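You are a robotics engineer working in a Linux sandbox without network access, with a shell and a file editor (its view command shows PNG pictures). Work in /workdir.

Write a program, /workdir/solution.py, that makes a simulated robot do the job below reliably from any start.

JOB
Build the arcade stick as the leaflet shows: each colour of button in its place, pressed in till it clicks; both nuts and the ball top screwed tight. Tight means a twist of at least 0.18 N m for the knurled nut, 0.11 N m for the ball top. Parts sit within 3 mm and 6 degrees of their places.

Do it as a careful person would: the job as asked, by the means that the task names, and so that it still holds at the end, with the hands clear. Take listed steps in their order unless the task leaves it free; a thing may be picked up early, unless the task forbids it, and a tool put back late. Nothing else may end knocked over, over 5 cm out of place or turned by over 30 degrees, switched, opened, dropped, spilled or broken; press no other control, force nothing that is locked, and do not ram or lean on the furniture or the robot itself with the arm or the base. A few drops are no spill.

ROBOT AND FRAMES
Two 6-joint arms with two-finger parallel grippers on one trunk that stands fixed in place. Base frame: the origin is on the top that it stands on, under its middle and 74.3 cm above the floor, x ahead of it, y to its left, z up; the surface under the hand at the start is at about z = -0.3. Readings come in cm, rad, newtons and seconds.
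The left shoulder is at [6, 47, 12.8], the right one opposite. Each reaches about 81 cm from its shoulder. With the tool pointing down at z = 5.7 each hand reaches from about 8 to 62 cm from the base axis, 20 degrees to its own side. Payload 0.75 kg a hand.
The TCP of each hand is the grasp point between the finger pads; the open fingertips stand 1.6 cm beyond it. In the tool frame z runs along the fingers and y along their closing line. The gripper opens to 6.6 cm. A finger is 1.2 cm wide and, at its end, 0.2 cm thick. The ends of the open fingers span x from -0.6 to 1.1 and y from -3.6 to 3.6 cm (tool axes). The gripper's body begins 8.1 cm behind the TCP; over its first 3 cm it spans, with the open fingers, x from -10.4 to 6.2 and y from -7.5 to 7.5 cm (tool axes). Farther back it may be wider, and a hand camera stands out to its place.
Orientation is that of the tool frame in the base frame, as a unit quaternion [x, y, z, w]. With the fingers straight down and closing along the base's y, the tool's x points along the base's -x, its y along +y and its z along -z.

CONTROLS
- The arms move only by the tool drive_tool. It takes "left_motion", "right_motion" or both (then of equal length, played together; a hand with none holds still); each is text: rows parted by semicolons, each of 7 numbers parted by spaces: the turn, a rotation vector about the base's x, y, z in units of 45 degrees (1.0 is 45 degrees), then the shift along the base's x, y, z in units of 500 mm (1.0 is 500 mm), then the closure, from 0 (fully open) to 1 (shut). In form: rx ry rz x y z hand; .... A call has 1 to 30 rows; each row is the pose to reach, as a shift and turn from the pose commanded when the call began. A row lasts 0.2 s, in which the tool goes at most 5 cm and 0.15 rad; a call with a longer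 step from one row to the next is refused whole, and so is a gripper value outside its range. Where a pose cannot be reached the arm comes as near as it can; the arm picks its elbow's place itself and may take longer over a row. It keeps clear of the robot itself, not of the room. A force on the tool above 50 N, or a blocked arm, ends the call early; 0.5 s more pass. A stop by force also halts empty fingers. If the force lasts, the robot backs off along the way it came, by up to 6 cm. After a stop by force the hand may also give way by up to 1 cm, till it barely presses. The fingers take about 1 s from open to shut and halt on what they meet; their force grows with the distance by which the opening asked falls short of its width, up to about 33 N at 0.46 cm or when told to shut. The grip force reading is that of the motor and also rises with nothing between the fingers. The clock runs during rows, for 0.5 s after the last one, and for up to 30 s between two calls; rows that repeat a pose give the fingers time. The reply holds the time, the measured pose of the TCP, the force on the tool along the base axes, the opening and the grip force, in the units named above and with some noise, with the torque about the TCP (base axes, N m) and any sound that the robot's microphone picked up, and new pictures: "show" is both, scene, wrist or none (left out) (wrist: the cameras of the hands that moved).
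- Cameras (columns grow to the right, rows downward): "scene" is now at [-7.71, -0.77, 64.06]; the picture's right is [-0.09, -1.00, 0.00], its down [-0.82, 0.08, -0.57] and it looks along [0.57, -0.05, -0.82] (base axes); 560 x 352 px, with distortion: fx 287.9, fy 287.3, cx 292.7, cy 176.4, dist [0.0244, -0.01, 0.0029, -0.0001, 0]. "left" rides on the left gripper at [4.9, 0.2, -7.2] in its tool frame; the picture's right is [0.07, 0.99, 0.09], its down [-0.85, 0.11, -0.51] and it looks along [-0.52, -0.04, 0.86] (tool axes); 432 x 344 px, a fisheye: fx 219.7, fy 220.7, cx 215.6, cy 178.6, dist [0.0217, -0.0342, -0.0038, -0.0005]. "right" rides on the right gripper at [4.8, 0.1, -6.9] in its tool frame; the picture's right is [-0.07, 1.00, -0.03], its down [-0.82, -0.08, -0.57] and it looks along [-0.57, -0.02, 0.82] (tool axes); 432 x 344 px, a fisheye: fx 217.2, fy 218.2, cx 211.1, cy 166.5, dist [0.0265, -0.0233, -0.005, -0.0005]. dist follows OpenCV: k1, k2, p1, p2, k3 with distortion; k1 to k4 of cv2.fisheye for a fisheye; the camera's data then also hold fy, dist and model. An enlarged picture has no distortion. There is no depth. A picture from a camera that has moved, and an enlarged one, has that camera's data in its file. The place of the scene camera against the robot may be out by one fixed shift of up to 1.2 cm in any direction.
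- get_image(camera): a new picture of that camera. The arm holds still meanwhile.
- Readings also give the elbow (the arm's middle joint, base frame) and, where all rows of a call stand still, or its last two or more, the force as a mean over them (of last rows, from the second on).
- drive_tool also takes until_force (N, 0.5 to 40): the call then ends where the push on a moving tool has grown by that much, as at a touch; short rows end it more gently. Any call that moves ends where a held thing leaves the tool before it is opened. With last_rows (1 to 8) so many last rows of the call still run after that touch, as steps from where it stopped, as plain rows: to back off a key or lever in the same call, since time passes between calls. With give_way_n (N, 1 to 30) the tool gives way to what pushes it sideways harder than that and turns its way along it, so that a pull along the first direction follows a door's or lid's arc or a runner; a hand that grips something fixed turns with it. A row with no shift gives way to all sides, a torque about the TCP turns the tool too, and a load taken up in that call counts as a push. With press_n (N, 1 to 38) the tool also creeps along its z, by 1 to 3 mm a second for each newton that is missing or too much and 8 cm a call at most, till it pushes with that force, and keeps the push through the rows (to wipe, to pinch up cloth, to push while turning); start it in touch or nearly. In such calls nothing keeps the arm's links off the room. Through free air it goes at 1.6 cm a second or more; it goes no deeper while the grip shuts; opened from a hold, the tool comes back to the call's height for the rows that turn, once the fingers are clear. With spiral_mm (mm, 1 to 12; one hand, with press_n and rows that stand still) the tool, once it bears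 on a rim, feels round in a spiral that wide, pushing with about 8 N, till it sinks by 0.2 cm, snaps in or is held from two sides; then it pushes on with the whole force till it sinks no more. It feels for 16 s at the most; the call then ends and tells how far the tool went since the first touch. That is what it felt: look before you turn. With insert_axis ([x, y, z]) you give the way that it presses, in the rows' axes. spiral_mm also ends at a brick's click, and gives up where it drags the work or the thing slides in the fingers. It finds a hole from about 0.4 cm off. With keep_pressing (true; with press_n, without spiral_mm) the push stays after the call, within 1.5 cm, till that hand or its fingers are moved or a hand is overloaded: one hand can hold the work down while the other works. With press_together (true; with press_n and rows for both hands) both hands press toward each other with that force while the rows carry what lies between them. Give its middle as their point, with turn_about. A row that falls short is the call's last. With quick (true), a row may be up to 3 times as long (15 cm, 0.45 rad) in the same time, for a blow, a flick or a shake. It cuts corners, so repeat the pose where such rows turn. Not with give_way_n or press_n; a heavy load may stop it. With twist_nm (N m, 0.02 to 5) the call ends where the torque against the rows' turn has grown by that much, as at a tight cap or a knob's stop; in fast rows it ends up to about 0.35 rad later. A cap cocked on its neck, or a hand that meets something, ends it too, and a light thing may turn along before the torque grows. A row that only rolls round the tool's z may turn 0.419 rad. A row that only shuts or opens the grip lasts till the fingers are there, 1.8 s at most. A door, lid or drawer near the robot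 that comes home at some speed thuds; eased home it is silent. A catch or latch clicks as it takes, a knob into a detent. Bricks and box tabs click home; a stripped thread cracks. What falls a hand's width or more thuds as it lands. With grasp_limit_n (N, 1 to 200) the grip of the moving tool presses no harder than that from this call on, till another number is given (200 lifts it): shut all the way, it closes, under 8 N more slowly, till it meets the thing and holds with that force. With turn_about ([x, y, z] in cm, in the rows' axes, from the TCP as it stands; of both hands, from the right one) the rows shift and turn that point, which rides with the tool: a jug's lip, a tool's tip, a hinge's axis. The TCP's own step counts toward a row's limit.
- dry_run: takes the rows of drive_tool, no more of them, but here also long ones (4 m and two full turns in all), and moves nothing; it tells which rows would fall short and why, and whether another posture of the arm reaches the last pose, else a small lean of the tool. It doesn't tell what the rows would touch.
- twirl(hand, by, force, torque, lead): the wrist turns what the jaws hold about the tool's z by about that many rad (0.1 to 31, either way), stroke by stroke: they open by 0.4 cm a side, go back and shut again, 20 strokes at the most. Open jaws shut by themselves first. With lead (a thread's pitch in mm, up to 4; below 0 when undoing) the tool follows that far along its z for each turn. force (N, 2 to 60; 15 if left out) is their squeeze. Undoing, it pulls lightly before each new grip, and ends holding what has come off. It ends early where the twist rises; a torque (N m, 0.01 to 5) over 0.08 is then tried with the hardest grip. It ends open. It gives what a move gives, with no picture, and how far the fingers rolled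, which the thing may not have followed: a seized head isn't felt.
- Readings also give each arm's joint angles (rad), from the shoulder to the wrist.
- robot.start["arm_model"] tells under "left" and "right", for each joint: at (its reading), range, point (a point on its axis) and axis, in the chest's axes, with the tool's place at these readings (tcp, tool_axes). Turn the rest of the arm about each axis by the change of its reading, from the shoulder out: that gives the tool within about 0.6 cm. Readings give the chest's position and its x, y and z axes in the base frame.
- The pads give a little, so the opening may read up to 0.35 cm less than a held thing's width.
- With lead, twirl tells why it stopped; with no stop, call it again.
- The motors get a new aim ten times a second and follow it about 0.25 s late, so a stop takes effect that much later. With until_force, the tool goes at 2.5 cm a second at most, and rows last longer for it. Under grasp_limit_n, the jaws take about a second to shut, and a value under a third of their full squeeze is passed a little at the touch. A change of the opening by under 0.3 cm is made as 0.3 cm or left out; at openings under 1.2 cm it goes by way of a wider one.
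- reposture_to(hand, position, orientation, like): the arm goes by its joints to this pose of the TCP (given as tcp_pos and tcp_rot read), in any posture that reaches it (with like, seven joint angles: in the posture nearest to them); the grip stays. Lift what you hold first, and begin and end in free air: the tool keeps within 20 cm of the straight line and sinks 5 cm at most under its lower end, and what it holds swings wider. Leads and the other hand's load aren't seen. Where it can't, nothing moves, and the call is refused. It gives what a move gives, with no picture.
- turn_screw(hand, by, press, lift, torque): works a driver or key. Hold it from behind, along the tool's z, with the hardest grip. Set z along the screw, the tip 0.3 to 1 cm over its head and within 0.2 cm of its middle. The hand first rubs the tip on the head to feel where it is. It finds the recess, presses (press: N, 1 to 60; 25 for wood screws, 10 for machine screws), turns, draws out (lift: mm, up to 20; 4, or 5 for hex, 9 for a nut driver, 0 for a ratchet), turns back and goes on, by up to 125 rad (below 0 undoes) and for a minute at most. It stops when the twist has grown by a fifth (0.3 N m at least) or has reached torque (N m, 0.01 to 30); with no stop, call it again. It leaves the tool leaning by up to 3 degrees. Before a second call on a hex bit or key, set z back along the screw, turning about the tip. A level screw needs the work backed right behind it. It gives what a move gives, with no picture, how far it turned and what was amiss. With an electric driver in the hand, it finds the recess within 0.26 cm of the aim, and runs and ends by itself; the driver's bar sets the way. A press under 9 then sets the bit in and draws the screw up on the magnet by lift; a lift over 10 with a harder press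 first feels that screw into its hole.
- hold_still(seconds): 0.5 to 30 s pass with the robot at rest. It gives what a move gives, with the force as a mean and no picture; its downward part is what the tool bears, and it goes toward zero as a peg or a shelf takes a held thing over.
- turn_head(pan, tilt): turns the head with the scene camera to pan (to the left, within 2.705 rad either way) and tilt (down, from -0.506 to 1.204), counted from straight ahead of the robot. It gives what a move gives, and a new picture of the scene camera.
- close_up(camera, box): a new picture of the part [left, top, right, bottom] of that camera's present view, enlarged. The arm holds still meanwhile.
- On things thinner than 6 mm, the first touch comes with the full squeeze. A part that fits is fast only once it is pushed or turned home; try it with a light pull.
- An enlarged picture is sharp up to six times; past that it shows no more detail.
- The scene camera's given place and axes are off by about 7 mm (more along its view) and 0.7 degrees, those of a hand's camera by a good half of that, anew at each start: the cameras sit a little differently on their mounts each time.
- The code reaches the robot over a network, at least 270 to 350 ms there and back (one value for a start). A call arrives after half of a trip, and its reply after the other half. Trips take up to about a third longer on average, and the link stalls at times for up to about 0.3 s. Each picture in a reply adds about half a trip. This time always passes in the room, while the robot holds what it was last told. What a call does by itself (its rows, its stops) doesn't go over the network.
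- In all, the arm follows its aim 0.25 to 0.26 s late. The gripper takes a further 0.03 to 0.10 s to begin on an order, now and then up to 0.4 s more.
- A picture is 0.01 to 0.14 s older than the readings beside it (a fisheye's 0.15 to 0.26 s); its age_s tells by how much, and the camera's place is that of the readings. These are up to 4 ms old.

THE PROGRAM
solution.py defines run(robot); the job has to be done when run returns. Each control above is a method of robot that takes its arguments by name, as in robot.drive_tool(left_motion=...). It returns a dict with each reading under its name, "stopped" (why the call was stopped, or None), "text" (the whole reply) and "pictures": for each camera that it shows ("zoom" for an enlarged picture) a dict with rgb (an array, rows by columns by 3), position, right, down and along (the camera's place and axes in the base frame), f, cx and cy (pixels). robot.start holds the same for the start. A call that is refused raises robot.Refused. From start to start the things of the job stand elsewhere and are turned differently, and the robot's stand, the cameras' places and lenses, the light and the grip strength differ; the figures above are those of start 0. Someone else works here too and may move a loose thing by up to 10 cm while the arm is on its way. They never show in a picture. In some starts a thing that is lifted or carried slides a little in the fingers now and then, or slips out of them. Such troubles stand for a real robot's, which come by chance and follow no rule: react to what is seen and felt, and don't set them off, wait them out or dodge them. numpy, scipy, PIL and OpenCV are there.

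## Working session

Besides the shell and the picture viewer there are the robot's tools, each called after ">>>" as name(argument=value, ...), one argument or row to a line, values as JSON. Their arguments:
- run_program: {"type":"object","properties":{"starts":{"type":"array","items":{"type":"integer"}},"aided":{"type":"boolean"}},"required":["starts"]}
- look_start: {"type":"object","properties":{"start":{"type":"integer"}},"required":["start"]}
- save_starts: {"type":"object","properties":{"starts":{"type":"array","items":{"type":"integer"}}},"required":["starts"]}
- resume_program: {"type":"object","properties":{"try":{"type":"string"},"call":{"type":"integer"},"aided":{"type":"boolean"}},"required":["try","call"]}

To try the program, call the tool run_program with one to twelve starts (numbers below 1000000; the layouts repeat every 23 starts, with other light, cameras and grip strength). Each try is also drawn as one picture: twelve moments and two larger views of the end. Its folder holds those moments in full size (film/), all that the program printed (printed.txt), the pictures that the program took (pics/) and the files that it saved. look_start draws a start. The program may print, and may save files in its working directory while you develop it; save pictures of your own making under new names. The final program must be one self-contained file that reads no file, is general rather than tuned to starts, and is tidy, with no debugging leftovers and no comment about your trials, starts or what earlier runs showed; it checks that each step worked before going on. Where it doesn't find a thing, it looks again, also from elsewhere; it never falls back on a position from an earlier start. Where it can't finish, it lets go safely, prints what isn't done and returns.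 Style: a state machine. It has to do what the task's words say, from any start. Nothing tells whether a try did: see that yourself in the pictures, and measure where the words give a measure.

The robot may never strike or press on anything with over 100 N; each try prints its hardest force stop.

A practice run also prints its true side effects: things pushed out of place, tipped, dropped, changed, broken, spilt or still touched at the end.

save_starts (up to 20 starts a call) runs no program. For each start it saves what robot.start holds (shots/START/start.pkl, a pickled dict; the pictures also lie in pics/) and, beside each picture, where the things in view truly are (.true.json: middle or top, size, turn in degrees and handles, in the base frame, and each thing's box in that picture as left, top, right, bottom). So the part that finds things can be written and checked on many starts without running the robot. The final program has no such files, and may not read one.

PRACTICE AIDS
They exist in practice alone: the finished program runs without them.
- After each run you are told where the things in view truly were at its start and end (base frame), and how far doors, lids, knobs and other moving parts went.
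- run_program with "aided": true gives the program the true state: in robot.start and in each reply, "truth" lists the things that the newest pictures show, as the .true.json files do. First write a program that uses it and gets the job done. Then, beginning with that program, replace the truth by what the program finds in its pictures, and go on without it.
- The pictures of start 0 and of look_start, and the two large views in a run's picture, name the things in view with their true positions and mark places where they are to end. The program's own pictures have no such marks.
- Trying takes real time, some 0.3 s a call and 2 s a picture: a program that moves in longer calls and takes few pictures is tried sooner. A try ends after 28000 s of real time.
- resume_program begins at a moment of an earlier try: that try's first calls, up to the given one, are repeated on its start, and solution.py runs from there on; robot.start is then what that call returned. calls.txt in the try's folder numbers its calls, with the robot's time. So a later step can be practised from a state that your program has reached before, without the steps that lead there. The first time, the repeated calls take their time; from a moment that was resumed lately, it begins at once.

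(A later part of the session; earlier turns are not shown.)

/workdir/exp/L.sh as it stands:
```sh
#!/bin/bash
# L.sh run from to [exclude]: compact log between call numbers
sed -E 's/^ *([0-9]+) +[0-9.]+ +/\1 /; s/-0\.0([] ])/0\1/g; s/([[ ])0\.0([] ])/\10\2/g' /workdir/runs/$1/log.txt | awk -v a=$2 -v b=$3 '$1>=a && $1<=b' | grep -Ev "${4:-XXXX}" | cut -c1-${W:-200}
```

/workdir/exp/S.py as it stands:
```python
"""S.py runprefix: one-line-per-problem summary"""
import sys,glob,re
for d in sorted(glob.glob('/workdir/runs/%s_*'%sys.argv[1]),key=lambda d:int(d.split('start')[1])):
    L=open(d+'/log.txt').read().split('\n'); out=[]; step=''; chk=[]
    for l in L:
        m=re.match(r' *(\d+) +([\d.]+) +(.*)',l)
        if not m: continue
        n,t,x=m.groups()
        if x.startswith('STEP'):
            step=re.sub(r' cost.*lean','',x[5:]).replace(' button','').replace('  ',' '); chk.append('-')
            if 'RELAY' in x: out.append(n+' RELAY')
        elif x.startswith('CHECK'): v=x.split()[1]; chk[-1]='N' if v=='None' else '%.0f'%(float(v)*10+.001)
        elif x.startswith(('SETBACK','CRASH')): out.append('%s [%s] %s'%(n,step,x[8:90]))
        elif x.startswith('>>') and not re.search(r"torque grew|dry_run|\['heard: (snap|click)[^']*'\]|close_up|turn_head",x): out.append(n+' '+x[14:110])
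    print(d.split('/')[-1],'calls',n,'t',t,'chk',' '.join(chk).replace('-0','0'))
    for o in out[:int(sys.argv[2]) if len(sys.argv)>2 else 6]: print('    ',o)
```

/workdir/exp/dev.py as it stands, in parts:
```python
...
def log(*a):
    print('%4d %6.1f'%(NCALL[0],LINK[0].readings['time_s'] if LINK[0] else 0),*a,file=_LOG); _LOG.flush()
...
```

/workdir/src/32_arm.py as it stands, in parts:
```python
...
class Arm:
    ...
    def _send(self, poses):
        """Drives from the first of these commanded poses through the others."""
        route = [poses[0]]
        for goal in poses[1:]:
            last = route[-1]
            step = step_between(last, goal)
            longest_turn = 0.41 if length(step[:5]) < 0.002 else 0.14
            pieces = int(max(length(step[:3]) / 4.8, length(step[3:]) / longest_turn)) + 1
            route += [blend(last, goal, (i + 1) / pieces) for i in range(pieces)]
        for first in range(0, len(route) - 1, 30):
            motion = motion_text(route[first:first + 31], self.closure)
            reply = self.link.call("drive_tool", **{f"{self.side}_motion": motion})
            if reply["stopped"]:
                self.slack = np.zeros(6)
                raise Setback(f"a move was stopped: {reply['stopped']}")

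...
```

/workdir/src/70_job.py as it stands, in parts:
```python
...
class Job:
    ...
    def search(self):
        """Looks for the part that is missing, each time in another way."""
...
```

>>> run_program(
  starts=[23,26,35,37,42,24,25,27,28,30,32,33],
  aided=true,
)

```text
start 23: the program ran to its end; ended at 2547 s after 1303 calls; force stops 0; side effects: none; picture: runs/028_start23/film.png
truly, at the start (base frame, cm): arcade stick case middle [33.0, -11.4, 3.3], turned 178.0 degrees; joystick unit middle [25.7, 34.2, 4.0], turned -159.0 degrees; square gate middle [17.8, 10.7, 0.1], turned -98.0 degrees; mounting plate middle [35.2, 20.1, 1.6], turned -62.0 degrees; dust washer middle [35.7, 10.5, 1.3], turned -62.0 degrees; shaft sleeve middle [48.9, 27.8, 1.2], turned 97.0 degrees; knurled nut middle [14.0, 33.0, 0.4], turned 166.0 degrees; knurled nut middle [21.7, 26.2, 0.4], turned 93.0 degrees; ball top middle [34.1, 33.2, 1.4], turned -11.0 degrees; large arcade button middle [20.7, -33.4, 1.2], turned -169.0 degrees; large arcade button middle [50.8, -51.8, 1.2], turned -83.0 degrees; large arcade button middle [56.9, -35.6, 1.2], turned -115.0 degrees; large arcade button middle [25.0, -45.9, 1.2], turned 73.0 degrees; large arcade button middle [48.3, -27.9, 1.2], turned -122.0 degrees; large arcade button middle [36.5, -55.3, 1.2], turned 50.0 degrees; large arcade button middle [40.8, -44.9, 1.2], turned -11.0 degrees
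truly, at the end (base frame, cm): arcade stick case middle [32.7, -11.7, 3.3], turned 177.0 degrees; joystick unit middle [43.2, -11.4, 5.9], turned 86.0 degrees; square gate middle [43.3, -11.4, 4.6], turned -94.0 degrees; mounting plate middle [43.1, -11.5, 5.4], turned 177.0 degrees; dust washer middle [43.2, -11.4, 5.8], turned -56.0 degrees; shaft sleeve middle [43.2, -11.4, 7.5], turned 10.0 degrees; knurled nut middle [43.5, -6.0, 6.3], turned -9.0 degrees; knurled nut middle [42.8, -16.9, 6.3], turned -16.0 degrees; ball top middle [43.2, -11.4, 10.9], turned -125.0 degrees; large arcade button middle [20.4, -7.3, 4.6], turned -162.0 degrees; large arcade button middle [29.7, -13.6, 4.6], turned -22.0 degrees; large arcade button middle [24.9, -13.3, 4.6], turned -89.0 degrees; large arcade button middle [29.9, -8.7, 4.6], turned 130.0 degrees; large arcade button middle [34.8, -7.7, 4.6], turned -71.0 degrees; large arcade button middle [20.1, -12.2, 4.6], turned 87.0 degrees; large arcade button middle [25.1, -8.4, 4.6], turned -58.0 degrees
INSERT: the large button catches on its way in
INSERT: the large button catches on its way in
GRASP: a move was stopped: stopped in row 7 (left hand): the held thing left the tool; the commanded pose is now the measured one
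The arcade stick is built.

start 26: the program ran to its end; ended at 2245 s after 1102 calls; force stops 0; side effects: none; picture: runs/028_start26/film.png
truly, at the start (base frame, cm): arcade stick case middle [40.0, 5.9, 3.2], turned -83.0 degrees; joystick unit middle [25.3, 5.3, 3.8], turned -1.0 degrees; square gate middle [16.8, 1.1, 0.0], turned -145.0 degrees; mounting plate middle [37.2, 41.9, 1.5], turned -73.0 degrees; dust washer middle [33.4, 32.8, 1.2], turned 111.0 degrees; shaft sleeve middle [24.6, 31.7, 1.2], turned 56.0 degrees; knurled nut middle [34.4, 53.4, 0.3], turned -112.0 degrees; knurled nut middle [53.0, 41.8, 0.3], turned 101.0 degrees; ball top middle [52.9, -19.3, 1.3], turned 149.0 degrees; large arcade button middle [24.5, -23.2, 1.1], turned 161.0 degrees; large arcade button middle [24.1, 24.0, 1.1], turned 177.0 degrees; large arcade button middle [37.9, -26.1, 1.1], turned 128.0 degrees; large arcade button middle [36.2, -17.8, 1.1], turned 55.0 degrees; large arcade button middle [28.2, -13.2, 1.1], turned -116.0 degrees; large arcade button middle [59.1, -19.3, 1.1], turned 161.0 degrees; large arcade button middle [9.1, -18.2, 1.1], turned 118.0 degrees
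truly, at the end (base frame, cm): arcade stick case middle [39.3, 5.3, 3.2], turned -87.0 degrees; joystick unit middle [37.9, 15.4, 5.7], turned -88.0 degrees; square gate middle [38.0, 15.4, 4.4], turned -178.0 degrees; mounting plate middle [38.0, 15.4, 5.2], turned -87.0 degrees; dust washer middle [37.9, 15.4, 5.6], turned 115.0 degrees; shaft sleeve middle [37.9, 15.4, 7.2], turned 48.0 degrees; knurled nut middle [43.2, 15.7, 6.1], turned -167.0 degrees; knurled nut middle [32.7, 15.2, 6.1], turned 52.0 degrees; ball top middle [37.9, 15.4, 10.5], turned -121.0 degrees; large arcade button middle [36.3, -7.0, 4.4], turned 155.0 degrees; large arcade button middle [41.4, 2.6, 4.4], turned 169.0 degrees; large arcade button middle [41.6, -2.1, 4.4], turned 145.0 degrees; large arcade button middle [41.1, -6.7, 4.4], turned 55.0 degrees; large arcade button middle [35.2, 7.0, 4.4], turned -138.0 degrees; large arcade button middle [36.7, 2.4, 4.4], turned -171.0 degrees; large arcade button middle [36.9, -2.3, 4.4], turned 83.0 degrees
The arcade stick is built.

start 35: the program ran to its end; ended at 2340 s after 1189 calls; force stops 0; side effects: none; picture: runs/028_start35/film.png
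truly, at the start (base frame, cm): arcade stick case middle [34.3, 8.6, 3.2], turned -77.0 degrees; joystick unit middle [7.0, 20.1, 3.8], turned -104.0 degrees; square gate middle [48.7, 25.1, 0.2], turned -168.0 degrees; mounting plate middle [33.2, 38.4, 1.6], turned -82.0 degrees; dust washer middle [30.5, 29.9, 1.3], turned -82.0 degrees; shaft sleeve middle [58.0, 34.8, 1.2], turned -105.0 degrees; knurled nut middle [36.5, 48.0, 0.5], turned -38.0 degrees; knurled nut middle [16.9, 31.8, 0.5], turned -170.0 degrees; ball top middle [31.1, 54.4, 1.4], turned -33.0 degrees; large arcade button middle [55.1, -14.8, 1.2], turned -17.0 degrees; large arcade button middle [31.1, -28.1, 1.2], turned -129.0 degrees; large arcade button middle [46.4, -27.9, 1.2], turned -83.0 degrees; large arcade button middle [28.6, -14.8, 1.2], turned 76.0 degrees; large arcade button middle [51.3, -5.5, 1.2], turned 16.0 degrees; large arcade button middle [22.0, -33.6, 1.2], turned -161.0 degrees; large arcade button middle [48.5, -18.1, 1.2], turned 68.0 degrees
truly, at the end (base frame, cm): arcade stick case middle [34.9, 9.1, 3.2], turned -82.0 degrees; joystick unit middle [32.8, 18.5, 5.5], turned -83.0 degrees; square gate middle [32.8, 18.5, 4.4], turned 98.0 degrees; mounting plate middle [32.7, 18.6, 5.0], turned -81.0 degrees; dust washer middle [32.7, 18.5, 5.4], turned -70.0 degrees; shaft sleeve middle [32.7, 18.5, 7.0], turned -159.0 degrees; knurled nut middle [37.7, 19.2, 5.9], turned -39.0 degrees; knurled nut middle [27.8, 17.8, 5.9], turned -171.0 degrees; ball top middle [32.8, 18.5, 10.1], turned -38.0 degrees; large arcade button middle [33.3, -2.8, 4.3], turned 6.0 degrees; large arcade button middle [33.4, 1.7, 4.3], turned -111.0 degrees; large arcade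 button middle [37.9, 2.3, 4.3], turned -57.0 degrees; large arcade button middle [37.8, -2.2, 4.3], turned 77.0 degrees; large arcade button middle [31.0, 10.2, 4.3], turned -6.0 degrees; large arcade button middle [32.8, 6.0, 4.3], turned -147.0 degrees; large arcade button middle [37.2, 6.7, 4.3], turned 112.0 degrees
SCREW: a move was stopped: stopped in row 3 (left hand): the held thing left the tool; the commanded pose is now the measured one
SCREW: a move was stopped: stopped in row 4 (left hand): the held thing left the tool; the commanded pose is now the measured one
The arcade stick is built.

start 37: the program ran to its end; ended at 2116 s after 1030 calls; force stops 0; side effects: none; picture: runs/028_start37/film.png
truly, at the start (base frame, cm): arcade stick case middle [33.3, -2.9, 3.1], turned -91.0 degrees; joystick unit middle [18.0, 20.8, 3.7], turned -133.0 degrees; square gate middle [21.5, 41.5, 0.1], turned -77.0 degrees; mounting plate middle [37.4, 27.6, 1.5], turned -90.0 degrees; dust washer middle [33.6, 19.5, 1.2], turned -90.0 degrees; shaft sleeve middle [47.9, 7.1, 1.2], turned -169.0 degrees; knurled nut middle [50.4, 32.4, 0.4], turned 85.0 degrees; knurled nut middle [32.7, 46.0, 0.4], turned -87.0 degrees; ball top middle [9.7, 29.0, 1.3], turned 39.0 degrees; large arcade button middle [18.2, -3.2, 1.2], turned 157.0 degrees; large arcade button middle [32.7, -31.6, 1.2], turned -97.0 degrees; large arcade button middle [42.6, -50.0, 1.2], turned 15.0 degrees; large arcade button middle [43.3, -32.1, 1.2], turned 150.0 degrees; large arcade button middle [15.3, 11.8, 1.2], turned 67.0 degrees; large arcade button middle [9.4, -25.0, 1.2], turned 54.0 degrees; large arcade button middle [12.0, -17.2, 1.2], turned -86.0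 degrees
truly, at the end (base frame, cm): arcade stick case middle [32.8, -2.7, 3.1], turned -93.0 degrees; joystick unit middle [32.5, 7.0, 5.5], turned 176.0 degrees; square gate middle [32.4, 7.0, 4.3], turned -3.0 degrees; mounting plate middle [32.6, 7.1, 5.0], turned -93.0 degrees; dust washer middle [32.5, 7.0, 5.4], turned -91.0 degrees; shaft sleeve middle [32.5, 7.0, 7.0], turned 154.0 degrees; knurled nut middle [37.6, 6.7, 5.9], turned 13.0 degrees; knurled nut middle [27.5, 7.2, 5.9], turned 176.0 degrees; ball top middle [32.5, 7.0, 10.1], turned 37.0 degrees; large arcade button middle [33.7, -1.0, 4.3], turned 139.0 degrees; large arcade button middle [34.6, -5.6, 4.3], turned -51.0 degrees; large arcade button middle [34.4, -10.0, 4.3], turned 68.0 degrees; large arcade button middle [33.4, -14.4, 4.3], turned 175.0 degrees; large arcade button middle [29.1, -0.8, 4.3], turned 99.0 degrees; large arcade button middle [30.1, -5.3, 4.3], turned 120.0 degrees; large arcade button middle [29.8, -9.8, 4.3], turned -65.0 degrees
GRASP: the yellow large button is not where it was
GRASP: the yellow large button is not where it was
GRASP: the yellow large button is not where it was
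The arcade stick is built.

start 42: the program ran to its end; ended at 2477 s after 1269 calls; force stops 0; side effects: none; picture: runs/028_start42/film.png
truly, at the start (base frame, cm): arcade stick case middle [41.9, 14.0, 2.8], turned -92.0 degrees; joystick unit middle [22.8, 54.6, 3.4], turned -176.0 degrees; square gate middle [20.0, 31.9, -0.2], turned -176.0 degrees; mounting plate middle [45.7, 46.3, 1.2], turned 76.0 degrees; dust washer middle [42.5, 38.1, 0.9], turned 84.0 degrees; shaft sleeve middle [28.4, 39.8, 0.9], turned 118.0 degrees; knurled nut middle [20.3, 46.9, 0.1], turned 73.0 degrees; knurled nut middle [40.8, 59.3, 0.1], turned -18.0 degrees; ball top middle [40.3, -10.0, 1.0], turned -38.0 degrees; large arcade button middle [22.7, -7.3, 0.9], turned 70.0 degrees; large arcade button middle [26.5, 12.6, 0.9], turned 37.0 degrees; large arcade button middle [13.2, -10.0, 0.9], turned -48.0 degrees; large arcade button middle [41.8, -20.4, 0.9], turned 40.0 degrees; large arcade button middle [23.4, -24.6, 0.9], turned 10.0 degrees; large arcade button middle [57.8, -22.3, 0.9], turned 129.0 degrees; large arcade button middle [2.1, -16.2, 0.9], turned -35.0 degrees
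truly, at the end (base frame, cm): arcade stick case middle [40.7, 14.2, 2.8], turned -101.0 degrees; joystick unit middle [41.8, 23.8, 5.2], turned 168.0 degrees; square gate middle [41.8, 23.9, 4.0], turned -101.0 degrees; mounting plate middle [41.8, 23.9, 4.7], turned 79.0 degrees; dust washer middle [41.7, 23.8, 5.1], turned 56.0 degrees; shaft sleeve middle [41.7, 23.9, 6.7], turned 90.0 degrees; knurled nut middle [36.8, 24.8, 5.6], turned 16.0 degrees; knurled nut middle [46.7, 22.9, 5.6], turned 149.0 degrees; ball top middle [41.8, 23.8, 9.8], turned -166.0 degrees; large arcade button middle [35.2, 3.4, 4.0], turned 170.0 degrees; large arcade button middle [42.1, 11.2, 4.0], turned 23.0 degrees; large arcade button middle [41.3, 6.8, 4.0], turned -44.0 degrees; large arcade button middle [37.6, 12.0, 4.0], turned 79.0 degrees; large arcade button middle [37.3, 16.6, 4.0], turned 111.0 degrees; large arcade button middle [39.7, 2.6, 4.0], turned 146.0 degrees; large arcade button middle [36.8, 7.7, 4.0], turned 92.0 degrees
INSERT: the large button catches on its way in
INSERT: the large button catches on its way in
INSERT: the large button catches on its way in
INSERT: the large button catches on its way in
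GRASP: the red large button is not where it was
CHECK: the knurled nut is not in its seat
The arcade stick is built.

start 24: the program ran to its end; ended at 2417 s after 1253 calls; force stops 0; side effects: none; picture: runs/028_start24/film.png
truly, at the start (base frame, cm): arcade stick case middle [31.3, -13.5, 3.0], turned -98.0 degrees; joystick unit middle [13.2, 3.6, 3.7], turned -176.0 degrees; square gate middle [22.9, 10.3, -0.3], turned 6.0 degrees; mounting plate middle [36.3, 18.1, 1.3], turned -85.0 degrees; dust washer middle [31.0, 9.6, 0.9], turned -98.0 degrees; shaft sleeve middle [13.5, 9.2, 0.9], turned 171.0 degrees; knurled nut middle [19.5, 31.9, 0.0], turned -145.0 degrees; knurled nut middle [29.7, 27.2, 0.0], turned 168.0 degrees; ball top middle [25.3, -54.4, 1.0], turned 137.0 degrees; large arcade button middle [14.0, -23.3, 0.9], turned -19.0 degrees; large arcade button middle [24.6, -36.4, 0.9], turned -28.0 degrees; large arcade button middle [45.2, -43.0, 0.9], turned -130.0 degrees; large arcade button middle [13.3, -36.6, 0.9], turned 176.0 degrees; large arcade button middle [43.5, -29.2, 0.9], turned 13.0 degrees; large arcade button middle [21.0, -46.6, 0.9], turned 137.0 degrees; large arcade button middle [34.9, -49.5, 0.9], turned -76.0 degrees
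truly, at the end (base frame, cm): arcade stick case middle [29.8, -13.3, 3.0], turned -103.0 degrees; joystick unit middle [31.4, -2.7, 5.6], turned 166.0 degrees; square gate middle [31.4, -2.6, 4.4], turned -13.0 degrees; mounting plate middle [31.5, -2.6, 5.1], turned -103.0 degrees; dust washer middle [31.4, -2.6, 5.5], turned -79.0 degrees; shaft sleeve middle [31.4, -2.6, 7.3], turned 122.0 degrees; knurled nut middle [26.0, -1.4, 6.1], turned -131.0 degrees; knurled nut middle [36.8, -3.9, 6.1], turned -171.0 degrees; ball top middle [31.4, -2.7, 10.8], turned 121.0 degrees; large arcade button middle [23.3, -24.9, 4.3], turned -25.0 degrees; large arcade button middle [25.2, -20.3, 4.3], turned -36.0 degrees; large arcade button middle [30.1, -21.5, 4.3], turned -98.0 degrees; large arcade button middle [26.3, -15.6, 4.3], turned -102.0 degrees; large arcade button middle [26.2, -10.5, 4.3], turned 42.0 degrees; large arcade button middle [28.1, -26.1, 4.3], turned 167.0 degrees; large arcade button middle [31.2, -16.7, 4.3], turned -31.0 degrees
CHECK: the ball top is not in its seat
The arcade stick is built.

start 25: the program ran to its end; ended at 2097 s after 1037 calls; force stops 0; side effects: none; picture: runs/028_start25/film.png
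truly, at the start (base frame, cm): arcade stick case middle [37.7, 5.8, 3.2], turned -94.0 degrees; joystick unit middle [24.0, 35.3, 3.9], turned -94.0 degrees; square gate middle [26.2, 43.5, 0.2], turned -117.0 degrees; mounting plate middle [48.2, 38.0, 1.6], turned -87.0 degrees; dust washer middle [44.6, 29.6, 1.3], turned -87.0 degrees; shaft sleeve middle [57.1, 44.0, 1.3], turned -51.0 degrees; knurled nut middle [51.8, 57.7, 0.5], turned 177.0 degrees; knurled nut middle [34.1, 39.3, 0.5], turned 120.0 degrees; ball top middle [20.8, 25.1, 1.4], turned -38.0 degrees; large arcade button middle [39.4, -24.2, 1.2], turned -84.0 degrees; large arcade button middle [13.7, 2.0, 1.2], turned 5.0 degrees; large arcade button middle [33.1, -34.5, 1.2], turned -164.0 degrees; large arcade button middle [31.8, -23.3, 1.2], turned 30.0 degrees; large arcade button middle [33.8, -16.4, 1.2], turned -23.0 degrees; large arcade button middle [19.5, 10.8, 1.2], turned 80.0 degrees; large arcade button middle [58.4, -26.4, 1.2], turned -3.0 degrees
truly, at the end (base frame, cm): arcade stick case middle [38.9, 5.7, 3.2], turned -96.0 degrees; joystick unit middle [39.2, 15.6, 5.7], turned -98.0 degrees; square gate middle [39.3, 15.6, 4.5], turned -97.0 degrees; mounting plate middle [39.2, 15.6, 5.2], turned -96.0 degrees; dust washer middle [39.2, 15.6, 5.6], turned -114.0 degrees; shaft sleeve middle [39.2, 15.6, 7.2], turned -91.0 degrees; knurled nut middle [44.3, 15.1, 6.1], turned -10.0 degrees; knurled nut middle [34.1, 16.2, 6.1], turned -54.0 degrees; ball top middle [39.2, 15.6, 10.4], turned -145.0 degrees; large arcade button middle [34.2, -5.8, 4.4], turned -87.0 degrees; large arcade button middle [40.6, 2.7, 4.4], turned 28.0 degrees; large arcade button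 middle [40.1, -1.8, 4.4], turned -138.0 degrees; large arcade button middle [38.8, -6.3, 4.4], turned 39.0 degrees; large arcade button middle [35.3, 7.9, 4.4], turned -32.0 degrees; large arcade button middle [35.9, 3.2, 4.4], turned 92.0 degrees; large arcade button middle [35.4, -1.3, 4.4], turned 7.0 degrees
SCREW: a move was stopped: stopped in row 4 (left hand): the held thing left the tool; the commanded pose is now the measured one
The arcade stick is built.

start 27: the program ran to its end; ended at 2065 s after 1092 calls; force stops 0; side effects: none; picture: runs/028_start27/film.png
truly, at the start (base frame, cm): arcade stick case middle [26.3, 2.5, 3.1], turned 0.0 degrees; joystick unit middle [1.5, 9.4, 3.7], turned 64.0 degrees; square gate middle [39.6, 35.6, 0.2], turned 92.0 degrees; mounting plate middle [30.5, 28.6, 1.6], turned 85.0 degrees; dust washer middle [25.1, 22.1, 1.3], turned -114.0 degrees; shaft sleeve middle [16.7, 15.2, 1.3], turned 54.0 degrees; knurled nut middle [7.7, 23.2, 0.5], turned -78.0 degrees; knurled nut middle [44.6, 18.9, 0.5], turned 15.0 degrees; ball top middle [29.5, 39.6, 1.4], turned -138.0 degrees; large arcade button middle [46.6, -48.6, 1.2], turned -141.0 degrees; large arcade button middle [2.4, -22.8, 1.2], turned -162.0 degrees; large arcade button middle [41.1, -19.8, 1.2], turned 85.0 degrees; large arcade button middle [24.2, -48.2, 1.2], turned 144.0 degrees; large arcade button middle [14.1, -22.9, 1.2], turned -117.0 degrees; large arcade button middle [20.4, -22.4, 1.2], turned -137.0 degrees; large arcade button middle [29.5, -22.3, 1.2], turned -102.0 degrees
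truly, at the end (base frame, cm): arcade stick case middle [25.9, 2.3, 3.1], turned -2.0 degrees; square gate middle [16.6, 1.8, 4.3], turned -3.0 degrees; mounting plate middle [16.5, 1.9, 4.9], turned -2.0 degrees; dust washer middle [16.6, 1.8, 5.3], turned -148.0 degrees; shaft sleeve middle [16.6, 1.8, 6.8], turned 44.0 degrees; knurled nut middle [16.8, 6.7, 5.8], turned 42.0 degrees; knurled nut middle [16.4, -3.0, 5.8], turned 107.0 degrees; ball top middle [16.6, 1.9, 9.9], turned -68.0 degrees; large arcade button middle [24.3, 3.1, 4.3], turned -71.0 degrees; large arcade button middle [28.6, 4.0, 4.3], turned 141.0 degrees; large arcade button middle [24.1, -1.3, 4.3], turned 84.0 degrees; large arcade button middle [28.4, -0.3, 4.3], turned 156.0 degrees; large arcade button middle [32.8, 3.9, 4.3], turned -173.0 degrees; large arcade button middle [37.1, 3.0, 4.3], turned 175.0 degrees; large arcade button middle [32.7, -0.5, 4.3], turned -24.0 degrees; large arcade button middle [36.9, -1.4, 4.3], turned 166.0 degrees
GRASP: the red large button is not where it was
GRASP: the joystick unit is not where it was
The arcade stick is built.

start 28: the program ran to its end; ended at 2337 s after 1182 calls; force stops 0; side effects: none; picture: runs/028_start28/film.png
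truly, at the start (base frame, cm): arcade stick case middle [35.7, -10.7, 3.0], turned -84.0 degrees; joystick unit middle [19.1, -10.8, 3.7], turned -17.0 degrees; square gate middle [21.1, 13.1, 0.0], turned 145.0 degrees; mounting plate middle [40.5, 22.8, 1.4], turned -81.0 degrees; dust washer middle [37.9, 14.2, 1.1], turned -81.0 degrees; shaft sleeve middle [47.0, 9.3, 1.1], turned 176.0 degrees; knurled nut middle [26.8, 25.4, 0.3], turned 109.0 degrees; knurled nut middle [29.5, 20.0, 0.3], turned -17.0 degrees; ball top middle [12.6, 10.8, 1.2], turned 36.0 degrees; large arcade button middle [29.9, -33.9, 1.1], turned 9.0 degrees; large arcade button middle [46.5, -46.7, 1.1], turned -155.0 degrees; large arcade button middle [49.0, -34.2, 1.1], turned 47.0 degrees; large arcade button middle [57.1, -47.6, 1.1], turned 60.0 degrees; large arcade button middle [50.0, -17.2, 1.1], turned 83.0 degrees; large arcade button middle [49.1, -1.0, 1.1], turned -172.0 degrees; large arcade button middle [22.5, -42.6, 1.1], turned 68.0 degrees
truly, at the end (base frame, cm): arcade stick case middle [35.6, -10.9, 3.0], turned -84.0 degrees; joystick unit middle [33.7, -1.3, 5.4], turned 5.0 degrees; square gate middle [33.7, -1.3, 4.3], turned 96.0 degrees; mounting plate middle [33.7, -1.4, 4.9], turned -83.0 degrees; dust washer middle [33.7, -1.3, 5.3], turned -118.0 degrees; shaft sleeve middle [33.7, -1.3, 6.9], turned 158.0 degrees; knurled nut middle [38.8, -0.7, 5.9], turned 130.0 degrees; knurled nut middle [28.7, -1.8, 5.9], turned -72.0 degrees; ball top middle [33.7, -1.3, 10.1], turned 96.0 degrees; large arcade button middle [36.2, -9.0, 4.2], turned 31.0 degrees; large arcade button middle [37.9, -13.4, 4.2], turned -85.0 degrees; large arcade button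 middle [38.4, -17.8, 4.2], turned 94.0 degrees; large arcade button middle [38.1, -22.4, 4.2], turned 123.0 degrees; large arcade button middle [31.6, -9.6, 4.2], turned 104.0 degrees; large arcade button middle [33.3, -13.9, 4.2], turned -51.0 degrees; large arcade button middle [33.8, -18.3, 4.2], turned 76.0 degrees
The arcade stick is built.

start 30: the program ran to its end; ended at 2583 s after 1106 calls; force stops 0; side effects: none; picture: runs/028_start30/film.png
truly, at the start (base frame, cm): arcade stick case middle [33.0, -10.7, 3.3], turned -100.0 degrees; joystick unit middle [18.3, 21.7, 4.0], turned -156.0 degrees; square gate middle [44.1, 38.1, -0.1], turned 36.0 degrees; mounting plate middle [43.5, 23.1, 1.5], turned 67.0 degrees; dust washer middle [35.7, 16.4, 1.2], turned 52.0 degrees; shaft sleeve middle [27.4, 17.1, 1.1], turned -87.0 degrees; knurled nut middle [16.6, 0.8, 0.3], turned 5.0 degrees; knurled nut middle [7.7, 34.7, 0.3], turned 143.0 degrees; ball top middle [48.7, -5.1, 1.3], turned -49.0 degrees; large arcade button middle [16.0, -56.6, 1.1], turned -171.0 degrees; large arcade button middle [20.1, -35.6, 1.1], turned -14.0 degrees; large arcade button middle [28.6, -46.2, 1.1], turned 56.0 degrees; large arcade button middle [13.7, -28.5, 1.1], turned -86.0 degrees; large arcade button middle [37.5, -46.9, 1.1], turned -84.0 degrees; large arcade button middle [11.8, -8.9, 1.1], turned 60.0 degrees; large arcade button middle [8.9, 7.6, 1.1], turned 82.0 degrees
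truly, at the end (base frame, cm): arcade stick case middle [32.8, -8.3, 3.3], turned -103.0 degrees; joystick unit middle [34.3, 2.4, 5.9], turned 167.0 degrees; square gate middle [34.2, 2.3, 4.6], turned -13.0 degrees; mounting plate middle [34.3, 2.4, 5.4], turned 78.0 degrees; dust washer middle [35.7, 16.4, 1.2], turned 52.0 degrees; shaft sleeve middle [27.4, 17.1, 1.1], turned -87.0 degrees; knurled nut middle [39.8, 1.1, 6.4], turned -7.0 degrees; knurled nut middle [31.2, 5.3, 6.9], turned 119.0 degrees; ball top middle [48.7, -5.1, 1.3], turned -49.0 degrees; large arcade button middle [26.4, -20.1, 4.6], turned -102.0 degrees; large arcade button middle [34.3, -11.7, 4.6], turned 16.0 degrees; large arcade button middle [29.2, -5.5, 4.6], turned 87.0 degrees; large arcade button middle [31.3, -21.2, 4.6], turned -112.0 degrees; large arcade button middle [33.2, -16.5, 4.6], turned -41.0 degrees; large arcade button middle [29.4, -10.6, 4.6], turned 119.0 degrees; large arcade button middle [28.3, -15.4, 4.6], turned 65.0 degrees
GRASP: the yellow large button is not where it was
SCREW: a move was stopped: stopped in row 4 (right hand): the held thing left the tool; the commanded pose is now the measured one
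SCREW: a move was stopped: stopped in row 4 (left hand): the held thing left the tool; the commanded pose is now the measured one
CHECK: the knurled nut is not in its seat
The knurled nut is not to be found.
Not done: knurled nut, dust washer, shaft sleeve, ball top

start 32: the program ran to its end; ended at 2398 s after 1182 calls; force stops 0; side effects: none; picture: runs/028_start32/film.png
truly, at the start (base frame, cm): arcade stick case middle [32.5, -11.4, 2.7], turned -88.0 degrees; joystick unit middle [20.1, 31.9, 3.4], turned -5.0 degrees; square gate middle [15.7, 9.0, -0.4], turned 123.0 degrees; mounting plate middle [37.1, 20.1, 1.1], turned 55.0 degrees; dust washer middle [32.6, 11.5, 0.7], turned -71.0 degrees; shaft sleeve middle [38.1, 33.8, 0.7], turned 45.0 degrees; knurled nut middle [7.6, 31.2, -0.1], turned -173.0 degrees; knurled nut middle [16.7, -0.5, -0.1], turned 21.0 degrees; ball top middle [13.6, -30.3, 0.8], turned -26.0 degrees; large arcade button middle [48.4, -39.4, 0.7], turned 5.0 degrees; large arcade button middle [15.8, -15.5, 0.7], turned 141.0 degrees; large arcade button middle [30.5, 33.3, 0.7], turned -131.0 degrees; large arcade button middle [19.7, -47.5, 0.7], turned -13.0 degrees; large arcade button middle [29.8, -54.2, 0.7], turned 166.0 degrees; large arcade button middle [19.8, -35.1, 0.7], turned -43.0 degrees; large arcade button middle [37.9, -37.7, 0.7], turned -81.0 degrees
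truly, at the end (base frame, cm): arcade stick case middle [32.4, -11.5, 2.7], turned -88.0 degrees; joystick unit middle [31.2, -1.3, 5.3], turned -89.0 degrees; mounting plate middle [31.3, -1.3, 4.7], turned 92.0 degrees; dust washer middle [31.2, -1.2, 5.1], turned -61.0 degrees; shaft sleeve middle [31.2, -1.2, 6.8], turned 11.0 degrees; knurled nut middle [25.9, -1.5, 5.7], turned 173.0 degrees; knurled nut middle [36.5, -1.1, 5.7], turned 17.0 degrees; ball top middle [31.2, -1.3, 10.2], turned 20.0 degrees; large arcade button middle [33.2, -9.6, 4.0], turned 46.0 degrees; large arcade button middle [29.9, -19.1, 4.0], turned 117.0 degrees; large arcade button middle [28.4, -9.8, 4.0], turned -146.0 degrees; large arcade button middle [29.8, -14.4, 4.0], turned 43.0 degrees; large arcade button middle [34.7, -19.0, 4.0], turned -109.0 degrees; large arcade button middle [34.1, -23.7, 4.0], turned -21.0 degrees; large arcade button middle [34.6, -14.3, 4.0], turned -27.0 degrees; large arcade button middle [29.3, -23.9, 4.0], turned 155.0 degrees
GRASP: something is in the hand's way
INSERT: the dust washer catches on its way in
INSERT: the shaft sleeve catches on its way in
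The arcade stick is built.

start 33: the program ran to its end; ended at 884 s after 442 calls; force stops 0; side effects: none; picture: runs/028_start33/film.png
truly, at the start (base frame, cm): arcade stick case middle [40.0, -9.1, 3.4], turned -85.0 degrees; joystick unit middle [19.1, -2.3, 4.1], turned -85.0 degrees; square gate middle [8.8, 28.7, 0.1], turned -97.0 degrees; mounting plate middle [44.1, 24.5, 1.6], turned -85.0 degrees; dust washer middle [40.0, 15.2, 1.3], turned -87.0 degrees; shaft sleeve middle [24.1, -0.5, 1.2], turned 77.0 degrees; knurled nut middle [30.9, 23.2, 0.4], turned 44.0 degrees; knurled nut middle [42.2, 33.4, 0.4], turned 25.0 degrees; ball top middle [37.6, -35.3, 1.4], turned -35.0 degrees; large arcade button middle [10.4, -24.8, 1.2], turned -127.0 degrees; large arcade button middle [47.8, 33.5, 1.2], turned 96.0 degrees; large arcade button middle [33.4, -48.8, 1.2], turned -93.0 degrees; large arcade button middle [44.3, -32.2, 1.2], turned 142.0 degrees; large arcade button middle [22.3, -17.2, 1.2], turned 113.0 degrees; large arcade button middle [26.3, -55.4, 1.2], turned -92.0 degrees; large arcade button middle [17.9, -26.3, 1.2], turned -64.0 degrees
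truly, at the end (base frame, cm): arcade stick case middle [40.0, -9.1, 3.4], turned -85.0 degrees; joystick unit middle [19.1, -2.3, 4.1], turned -85.0 degrees; square gate middle [8.8, 28.7, 0.1], turned -97.0 degrees; mounting plate middle [44.1, 24.5, 1.6], turned -85.0 degrees; dust washer middle [40.0, 15.2, 1.3], turned -87.0 degrees; shaft sleeve middle [24.1, -0.5, 1.2], turned 77.0 degrees; knurled nut middle [30.9, 23.2, 0.4], turned 44.0 degrees; knurled nut middle [42.2, 33.4, 0.4], turned 25.0 degrees; ball top middle [37.6, -35.3, 1.4], turned -35.0 degrees; large arcade button middle [40.6, -7.0, 4.7], turned -159.0 degrees; large arcade button middle [37.8, -17.3, 4.7], turned -4.0 degrees; large arcade button middle [42.9, -16.8, 4.7], turned -30.0 degrees; large arcade button middle [37.3, -12.4, 4.7], turned 77.0 degrees; large arcade button middle [35.6, -7.5, 4.7], turned 105.0 degrees; large arcade button middle [42.5, -21.8, 4.7], turned -12.0 degrees; large arcade button middle [42.4, -11.9, 4.7], turned -35.0 degrees
GRASP: the yellow large button is not where it was
GRASP: a move was stopped: stopped in row 19 (right hand): the arm was blocked (arm near the robot's body); the commanded pose is now the measured one
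GRASP: a move was stopped: stopped in row 27 (right hand): the arm was blocked (arm near the robot's body); the commanded pose is now the measured one
GRASP: a move was stopped: stopped in row 25 (right hand): the arm was blocked (arm near the robot's body); the commanded pose is now the measured one
GRASP: a move was stopped: stopped in row 26 (right hand): the arm was blocked (arm near the robot's body); the commanded pose is now the measured one
GRASP: a move was stopped: stopped in row 26 (right hand): the arm was blocked (arm near the robot's body); the commanded pose is now the measured one
GRASP: a move was stopped: stopped in row 24 (right hand): the arm was blocked (arm near the robot's body); the commanded pose is now the measured one
GRASP: a move was stopped: stopped in row 24 (right hand): the arm was blocked (arm near the robot's body); the commanded pose is now the measured one
GRASP: a move was stopped: stopped in row 25 (right hand): the arm was blocked (arm near the robot's body); the commanded pose is now the measured one
GRASP: something is in the hand's way
CHOOSE: no hand can bring the green large button to its place
Not done: green large button, joystick unit, square gate, mounting plate, knurled nut, knurled nut, dust washer, shaft sleeve, ball top
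```

```bash
cd /workdir; python3 exp/S.py 028 8 | sed 's/a move was stopped: stopped in row//; s/drive_tool//' | cut -c1-150 | grep -v "\['stopped\|\"stopped"; cat exp/W.py | head -30
```

```text
028_start23 calls 1303 t 2546.7 chk 2 1 4 1 4 1 3 2 3 5 - - -3 -1 - 0 - 0 -4 1 - -1 - -1
     362 [yellow large right -0.00 r 35 43] insert the large button catches on its way in
     378 [yellow large right -0.00 r 35 43] insert the large button catches on its way in
     433 RELAY
     440 [joystick unit left -0.00 RELAY r 23 44] grasp  7 (left hand): the held thing left the to
     450 RELAY
     515 RELAY
     569 RELAY
028_start24 calls 1253 t 2417.2 chk 2 1 4 1 4 2 3 1 2 1 -1 1 0 -2 0 0 0 N -1
     965 [ball top right -0.00 r 21 51] check the ball top is not in its seat
028_start25 calls 1037 t 2097.0 chk 1 1 1 1 1 1 1 1 1 2 -1 -1 0 2 1 0 3 1
     785 [knurled nut left -0.00 r 29 40] screw  4 (left hand): the held thing left the to
028_start26 calls 1102 t 2244.4 chk 1 1 3 0 0 2 1 1 2 4 -1 -1 0 -1 0 1 1 - 1
     879 RELAY
028_start27 calls 1092 t 2064.6 chk 1 1 6 2 - 1 1 3 0 2 0 - -1 0 1 1 0 0 3 1
     217 [red large right 0.16 r 44 58] grasp the red large button is not where it was
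     415 [joystick unit left -0.00 r 38 47] grasp the joystick unit is not where it was
028_start28 calls 1182 t 2336.4 chk 1 2 2 1 1 1 1 -1 1 2 -2 0 0 -2 1 -1 -2 0
028_start30 calls 1106 t 2582.9 chk 1 2 3 1 1 2 2 1 - 1 3 -5 0 1 1 N
     318 [yellow large right -0.00 r 55 37] grasp the yellow large button is not where it was
     798 [knurled nut right 0.08 r 49 57] screw  4 (right hand): the held thing left the t
     826 [knurled nut right 0.08 r 49 57] screw  4 (left hand): the held thing left the to
     873 [knurled nut left -0.38 r 12 49] check the knurled nut is not in its seat
028_start32 calls 1182 t 2398.1 chk 2 1 2 1 3 1 3 1 1 2 -2 1 1 -3 - 0 -3 0 0
     667 ["left hand out of reach, approached as far as the arm can: row 19 (row 19: the arm would meet t
     669 ["left hand out of reach, approached as far as the arm can: row 1 (row 1: the arm would meet the
     669 [knurled nut left 0.08 r 16 52] grasp something is in the hand's way
     894 [dust washer left -0.00 r 45 55] insert the dust washer catches on its way in
     941 [shaft sleeve left 0.08 r 35 55] insert the shaft sleeve catches on its way in
028_start33 calls 442 t 884.2 chk 2 2 3 - 2 2 3 5 1 - 3 - - - - - - - - -
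     191 [yellow large right -0.00 r 24 51] grasp the yellow large button is not where it was
     340 RELAY
     382 [green large right -0.38 r 14 40] grasp  19 (right hand): the arm was blocked (arm
     386 [green large right 0.38 r 14 40] grasp  27 (right hand): the arm was blocked (arm
     389 [green large right -0.38 r 14 40] grasp  25 (right hand): the arm was blocked (arm
028_start35 calls 1189 t 2339.4 chk 1 1 4 1 1 1 1 1 2 1 -2 1 1 0 2 -1 -1 0
     667 [knurled nut left -0.00 r 31 42] screw  3 (left hand): the held thing left the to
     901 [knurled nut left -0.00 r 19 37] screw  4 (left hand): the held thing left the to
028_start37 calls 1030 t 2116.1 chk 0 1 2 1 1 1 2 0 - - - 1 1 -2 1 1 1 2 0 2 0
     326 [yellow large right -0.00 r 31 45] grasp the yellow large button is not where it was
     334 [yellow large right -0.00 r 31 45] grasp the yellow large button is not where it was
     341 [yellow large right -0.00 r 31 45] grasp the yellow large button is not where it was
028_start42 calls 1269 t 2476.6 chk 2 2 3 1 1 2 - 20 - 1 2 1 1 -2 0 0 0 N -3 1 1 0
     281 RELAY
     341 [red large left -0.00 r 49 45] insert the large button catches on its way in
     353 [red large left -0.00 r 49 45] insert the large button catches on its way in
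     368 [red large left -0.00 r 49 45] insert the large button catches on its way in
     383 [red large left -0.00 r 49 45] insert the large button catches on its way in
     391 [red large left -0.00 r 31 45] grasp the red large button is not where it was
     818 [knurled nut left -0.38 r 14 38] check the knurled nut is not in its seat
"""W.py run [from to]: compact screwing log"""
import sys,re
a,b=(int(sys.argv[2]),int(sys.argv[3])) if len(sys.argv)>2 else (0,1e9); o=last=''
for l in open('/workdir/runs/%s/log.txt'%sys.argv[1]):
    m=re.match(r' *(\d+) +[\d.]+ +(.*)',l)
    if not m or not a<=int(m[1])<=b: continue
    x=m[2]; r=re.match(r'roll (\S+) got (\S+) (\w*) M (\S+) lead \S+ at (\[.*\]) w (\S+)',x); I=lambda s:'('+','.join('%d'%round(float(v)) for v in s[1:-1].split())+')'
    if r:
        by=float(r[1]); o+=last+' B%s\n'%I(r[5]) if by<0 else ' %d'%round(100*float(r[4]))+r[3]; last=' %s w%s'%(I(r[5]),r[6])
    elif x.startswith('settle'): o+=' s%s%s'%(x[7],I(x[9:]))
    elif x.startswith('case'): o+=' case'+I(x[x.index('['):])
    elif x.startswith(('STEP','SETB','CHECK')): o+='\n'+m[1]+' '+x[:60]
print(o)
```

```bash
cd /workdir && python3 exp/W.py 028_start30 590 880 | cut -c1-230; python3 exp/W.py 028_start25 745 800 | cut -c1-200; python3 exp/W.py 028_start35 635 680| cut -c1-200;  python3 exp/W.py 028_start35 865 915| cut -c1-200
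```

```text
 case(0,-1,0,1,0,0)
591 CHECK 0.05 panel z 5.22 TRUE [0.4 -0.0] z [5.1, 5.6] tilt 0
593 STEP knurled nut right cost 3.9 lean 0.08  r 49 57 s1(0,0,0) s1(0,0,0) case(0,-1,0,-1,0,0) s1(0,0,1) case(0,0,0,0,0,0) 3 5 7 case(0,0,0,0,0,0)
618 CHECK 0.68 panel z 5.21 TRUE [0.2 -0.5] z [6.3, 7.8] tilt 0 case(0,0,0,0,0,0) s1(0,1,0) 7 1 4 4 3 9 5 5 8 7 4 4 3 (0,2,9) w2.46 B(-1,1,7)
 s2(0,0,0) 6 4 4 5 1 5 6 5 0 6 3 4 (0,0,10) w2.55 B(0,-1,11)
 s1(-1,0,1) 6 5 5 5 6 7 9 3 4 3 8 8 6 (0,1,10) w2.46 B(2,1,11)
 s1(0,1,-1) 7 6 7 3 4 2 8 6 8 4 5 3 (0,0,8) w2.55 B(0,-1,5)
 s3(0,0,1) 5 7 2 8 7 6 2 5 4 10 5 8 6 (0,1,9) w2.46 B(1,0,14)
 s4(0,0,0) 6 5 5 1 6 5 2 8 6 3 0 7 (0,-2,10) w2.55 B(0,-2,17)
 s1(0,0,-1) 6 7 5 4 6 6 9 5 5 8 4 4 7 (-1,-1,8) w2.46 B(0,-2,6)
 s4(0,0,-1) 4 3 4 9 6 4 9 3 3 5 7 6 (-1,0,8) w2.58 B(1,-1,7)
 s1(0,-1,0) 4 6 4 7 3 6 4 2 4 22 32 35 (-2,0,10) w2.46 B(-3,1,11)
 s1(0,1,1) 26 24 19 12 33 26 17 -1 -5STOP
798 SETBACK screw a move was stopped: stopped in row 4 (right ha case(-10,-8,-1,0,0,0)
804 CHECK -0.02 panel z 5.15 TRUE [-0.5 0.3] z [5.6, 7.1] tilt 0 case(0,1,1,0,0,0) s1(1,0,1) -1 31 20 57 50 (-3,-2,10) w1.98 B(-3,-3,6)
 s4(0,0,1) 21 18 21 -17 -1STOP
826 SETBACK screw a move was stopped: stopped in row 4 (left han case(-13,3,-2,0,0,-3)
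831 CHECK 0.05 panel z 5.04 TRUE [0.7 -0.3] z [5.6, 7.1] tilt 0 case(0,0,2,0,0,0) s1(-1,0,-1) 40 38 case(0,0,1,0,0,0)
841 CHECK 0.09 panel z 5.26 TRUE [0.9 -0.5] z [5.6, 7.1] tilt 0
841 STEP knurled nut left cost 10.9 lean -0.38  r 12 49 s1(-1,0,0) s1(0,0,1) case(0,0,-2,0,0,0) s1(0,-1,2) case(0,0,0,0,0,0) 4 3 1 case(0,0,0,0,0,0)
867 CHECK None panel z 5.08  case(0,0,0,0,0,0)
870 CHECK None panel z 5.11  case(0,0,1,0,0,0)
873 CHECK None panel z 5.25 
873 SETBACK check the knurled nut is not in its seat
 4 7 3 9 7 4 3 5 -1 11 (0,0,7) w2.36 B(0,0,6)
 s2(1,0,0) -3 4 6 0 -2 6 3 2 7 28 41 42 (0,0,9) w2.28 B(-1,0,9)
 14 10 -3 5 9 27 -2 15 -1STOP
785 SETBACK screw a move was stopped: stopped in row 4 (left han case(3,6,0,0,0,-2)
790 CHECK 0.24 panel z 5.29 TRUE [2.2 1.3] z [5.4, 6.8] tilt 0 case(0,4,-1,0,0,0) s1(0,0,0) 27 29 40 33
 8 (-3,0,9) w2.18 B(0,2,11)
 s2(1,0,0) s1(0,0,-1) 9 10 8 9 4 2 8 9 9 8 6 17 29 25 (-1,1,9) w2.21 B(-1,1,9)
 s1(0,0,0) 31 3 27 -1STOP
667 SETBACK screw a move was stopped: stopped in row 3 (left han case(-3,6,0,0,0,-1)
672 CHECK 0.10 panel z 4.77 TRUE [-1.1 0.4] z [5.3, 6.6] tilt 0 case(-1,-1,0,0,0,0) s1(-1,0,-1) 45 36
 0 10 12 12 12 -2 12 10 2 -2 2 8 -1 (-2,0,8) w2.18 B(-5,0,7)
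 s1(-1,0,0) 3 8 16 24 37 34 (-6,1,8) w2.21 B(-4,0,8)
 s1(1,0,2) 7 -2 3 8 29 8 16 -5STOP
901 SETBACK screw a move was stopped: stopped in row 4 (left han case(2,3,0,0,0,-3)
906 CHECK 0.14 panel z 4.77 TRUE [-1.4 -0.9] z [5.3, 6.6] tilt 0 case(-1,-1,0,-1,0,0) s1(-1,-1,0) 10 38 37
```

```bash
cd /workdir && cat > exp/g40.py <<'EOF'
"""g40.py run: twist baselines and final twists"""
import sys,re,glob,numpy as np
for d in sorted(glob.glob('/workdir/runs/%s_*'%sys.argv[1])):
    out=[];F=[];B=[];seq=[];name=None
    def flush():
        if len(F)>20: out.append('%s f%d b%d end %s'%(name,100*np.median(F),100*np.median(B),' '.join(seq[-7:])))
    for l in open(d+'/log.txt'):
        if 'STEP' in l: flush();F=[];B=[];seq=[];name=l.split()[4][0]
        r=re.search(r'roll (\S+) got (\S+) (\w*) M (\S+)',l)
        if r:
            (F if float(r[1])>0 else B).append(float(r[4])); seq.append('%d'%round(100*float(r[4])) if float(r[1])>0 else '/')
    flush(); print(d[-2:],' | '.join(out))
EOF
python3 exp/g40.py 028; W=110 exp/L.sh 028_start30 841 868 "case\|settle"; W=110 exp/L.sh 028_start42 782 813 "case|settle"
```

```text
23 n f5 b-3 end 30 35 / 23 24 30 37 | n f6 b-3 end 36 / 22 16 23 36 40 | t f5 b-3 end 1 8 / 3 13 64 70
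24 n f5 b0 end 50 21 40 42 / 46 48 | n f6 b-2 end 9 20 34 35 / 38 46 | t f5 b-1 end 16 19 60 62 / 34 67
25 n f4 b-3 end 25 27 36 36 / 38 34 | n f3 b-3 end -2 15 -1 27 29 40 33 | t f2 b-1 end 8 18 64 74 / 44 42
26 n f5 b-1 end 30 34 / 17 25 34 45 | n f5 b0 end -1 10 31 42 / 34 35 | t f5 b-3 end 12 14 32 41 / 46 48
27 n f4 b0 end 2 12 31 39 / 36 43 | n f7 b-2 end 5 28 37 42 / 39 40 | t f4 b-2 end 13 12 45 50 / 28 74
28 n f4 b-2 end 11 12 33 39 / 33 34 | n f5 b-3 end / 7 12 12 20 40 35 | t f4 b-2 end 7 15 37 54 / 54 70
30 n f5 b-3 end 21 18 21 -17 -1 40 38
32 n f5 b-2 end 24 18 33 32 / 37 43 | n f7 b-2 end 19 23 32 39 / 34 36 | t f5 b-2 end 12 17 45 26 / 41 92
33 
35 n f6 b-3 end / 31 3 27 -1 45 36 | n f6 b0 end 29 8 16 -5 10 38 37 | t f3 b-4 end 27 12 41 44 / 41 41
37 n f4 b-3 end 7 21 37 39 / 38 49 | n f4 b-1 end 12 33 37 / 24 39 43 | t f4 b-3 end 12 15 60 94 / 32 55
42 n f5 b-1 end 16 28 38 38 / 31 42 | n f4 b-3 end 6 10 2 / -4 32 38 | t f4 b-3 end 6 6 55 71 / 27 73
841 case 0.70 318 [-0.2 -0.5 0.8 0.1 -0.2 0.1]
841 CHECK 0.09 panel z 5.26 TRUE [0.9 -0.5] z [5.6, 7.1] tilt 0
841 STEP knurled nut left cost 10.9 lean -0.38  r 12 49
844 hover 0.84 [4.5 2.7 -1.2 0.1 -0.2 0]
845 settle 1 [-0.7 -0.1 -0.1]
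846 settle 1 [0.1 -0.5 0.6]
849 held 0.80 [1.9 0.1 -4.6 -0.3 -1.6 0] open 2.55/2.62
851 held 0.96 [0.3 -0.1 -3.3 0 -0.6 0] open 2.55/2.62
851 case 0.74 268 [-0.3 -0.3 -2.2 0 0.4 0.1]
851 sight miss [-0.4 -1.0 0] z 2.79 TRUE [2.0 1.6] z [8.7, 10.3] tilt 2
852 settle 1 [0.4 -0.9 1.5]
853 held 1.00 [-0.2 -0.2 -0.6 0.1 -0.3 0] open 2.55/2.62
853 case 0.74 264 [-0.5 0 0.2 0 0.1 -0.1]
853 sight miss [-0.1 1.1 0] z 2.27 TRUE [1.9 -0.4] z [8.2, 9.9] tilt 3
854 trim 6 miss [1.0 -1.2 0] z 2.04 F -0
855 trim 3 miss [0 -0.5 0] z 1.78 F 0
856 trim 0 miss [0 0.9 0] z 1.74 F 2
857 trim 0 miss [-0.1 -0.6 0] z 1.80 F -1
858 sink 6 miss [0 0.8 0] z 1.45 F 1
859 sink 6 miss [-0.6 -0.8 0] z 1.10 F 1
860 sink 8 miss [-2.1 -0.4 0] z 1.05 F 4
861 roll 0.07 got 0.061  M 0.04 lead 9 at [4.7 2.9 26.1] w 2.55 g 34
862 roll 0.07 got 0.069  M 0.03 lead 8 at [4.7 2.9 26.1] w 2.55 g 34
863 roll 0.07 got 0.067  M 0.01 lead 9 at [5.1 2.7 26.1] w 2.55 g 33
863 release miss [-1.5 -1.5 0] z 1.06
867 case 0.81 310 [0.2 -0.3 0.2 0 -0.2 0.1]
867 CHECK None panel z 5.08 
783 roll 0.05 got 0.019  M 0.31 lead 24 at [0.2 -0.2 8.4] w 2.30 g 33
784 roll 0.05 got 0.044  M 0.42 lead 29 at [0.2 -0.2 8.3] w 2.30 g 33
788 CHECK -0.02 panel z 4.25 TRUE [0.3 0] z [4.9, 6.3] tilt 0
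788 STEP knurled nut left cost 5.5 lean -0.38  r 14 38
791 hover 1.00 [-0.9 -2.2 -8.2 0 -0.1 0]
796 held 0.92 [1.5 0.8 -5.9 0.1 -0.8 0] open 2.20/2.36
798 held 0.63 [0 0 0 0 0 0] open 2.20/2.36
798 sight miss [1.9 1.6 0] z 3.10 TRUE [-3.6 -0.5] z [7.9, 9.3] tilt 1
800 held 0.64 [0 0.0 0 0 0 0] open 2.20/2.36
800 sight miss [-0.4 -2.0 0] z 2.15 TRUE [-1.5 2.6] z [7.0, 8.4] tilt 1
801 trim 5 miss [0 0.1 0] z 1.91 F 1
802 sink 6 miss [0.1 0 0.0] z 1.69 F 2
803 sink 6 miss [1.0 -0.5 0] z 1.33 F 1
804 sink 8 miss [0.9 -0.4 0] z 1.23 F 6
805 sink 8 miss [0.9 -0.5 0] z 1.24 F 8
806 roll 0.07 got 0.064  M 0.03 lead 10 at [-5.4 3.4 22.3] w 2.20 g 33
807 roll 0.07 got 0.073  M 0.05 lead 10 at [-5.0 3.6 22.3] w 2.20 g 33
808 roll 0.07 got 0.073  M 0.02 lead 10 at [-4.8 4.0 22.3] w 2.20 g 33
808 release miss [1.2 0.1 0] z 1.25
812 CHECK None panel z 4.28 
```

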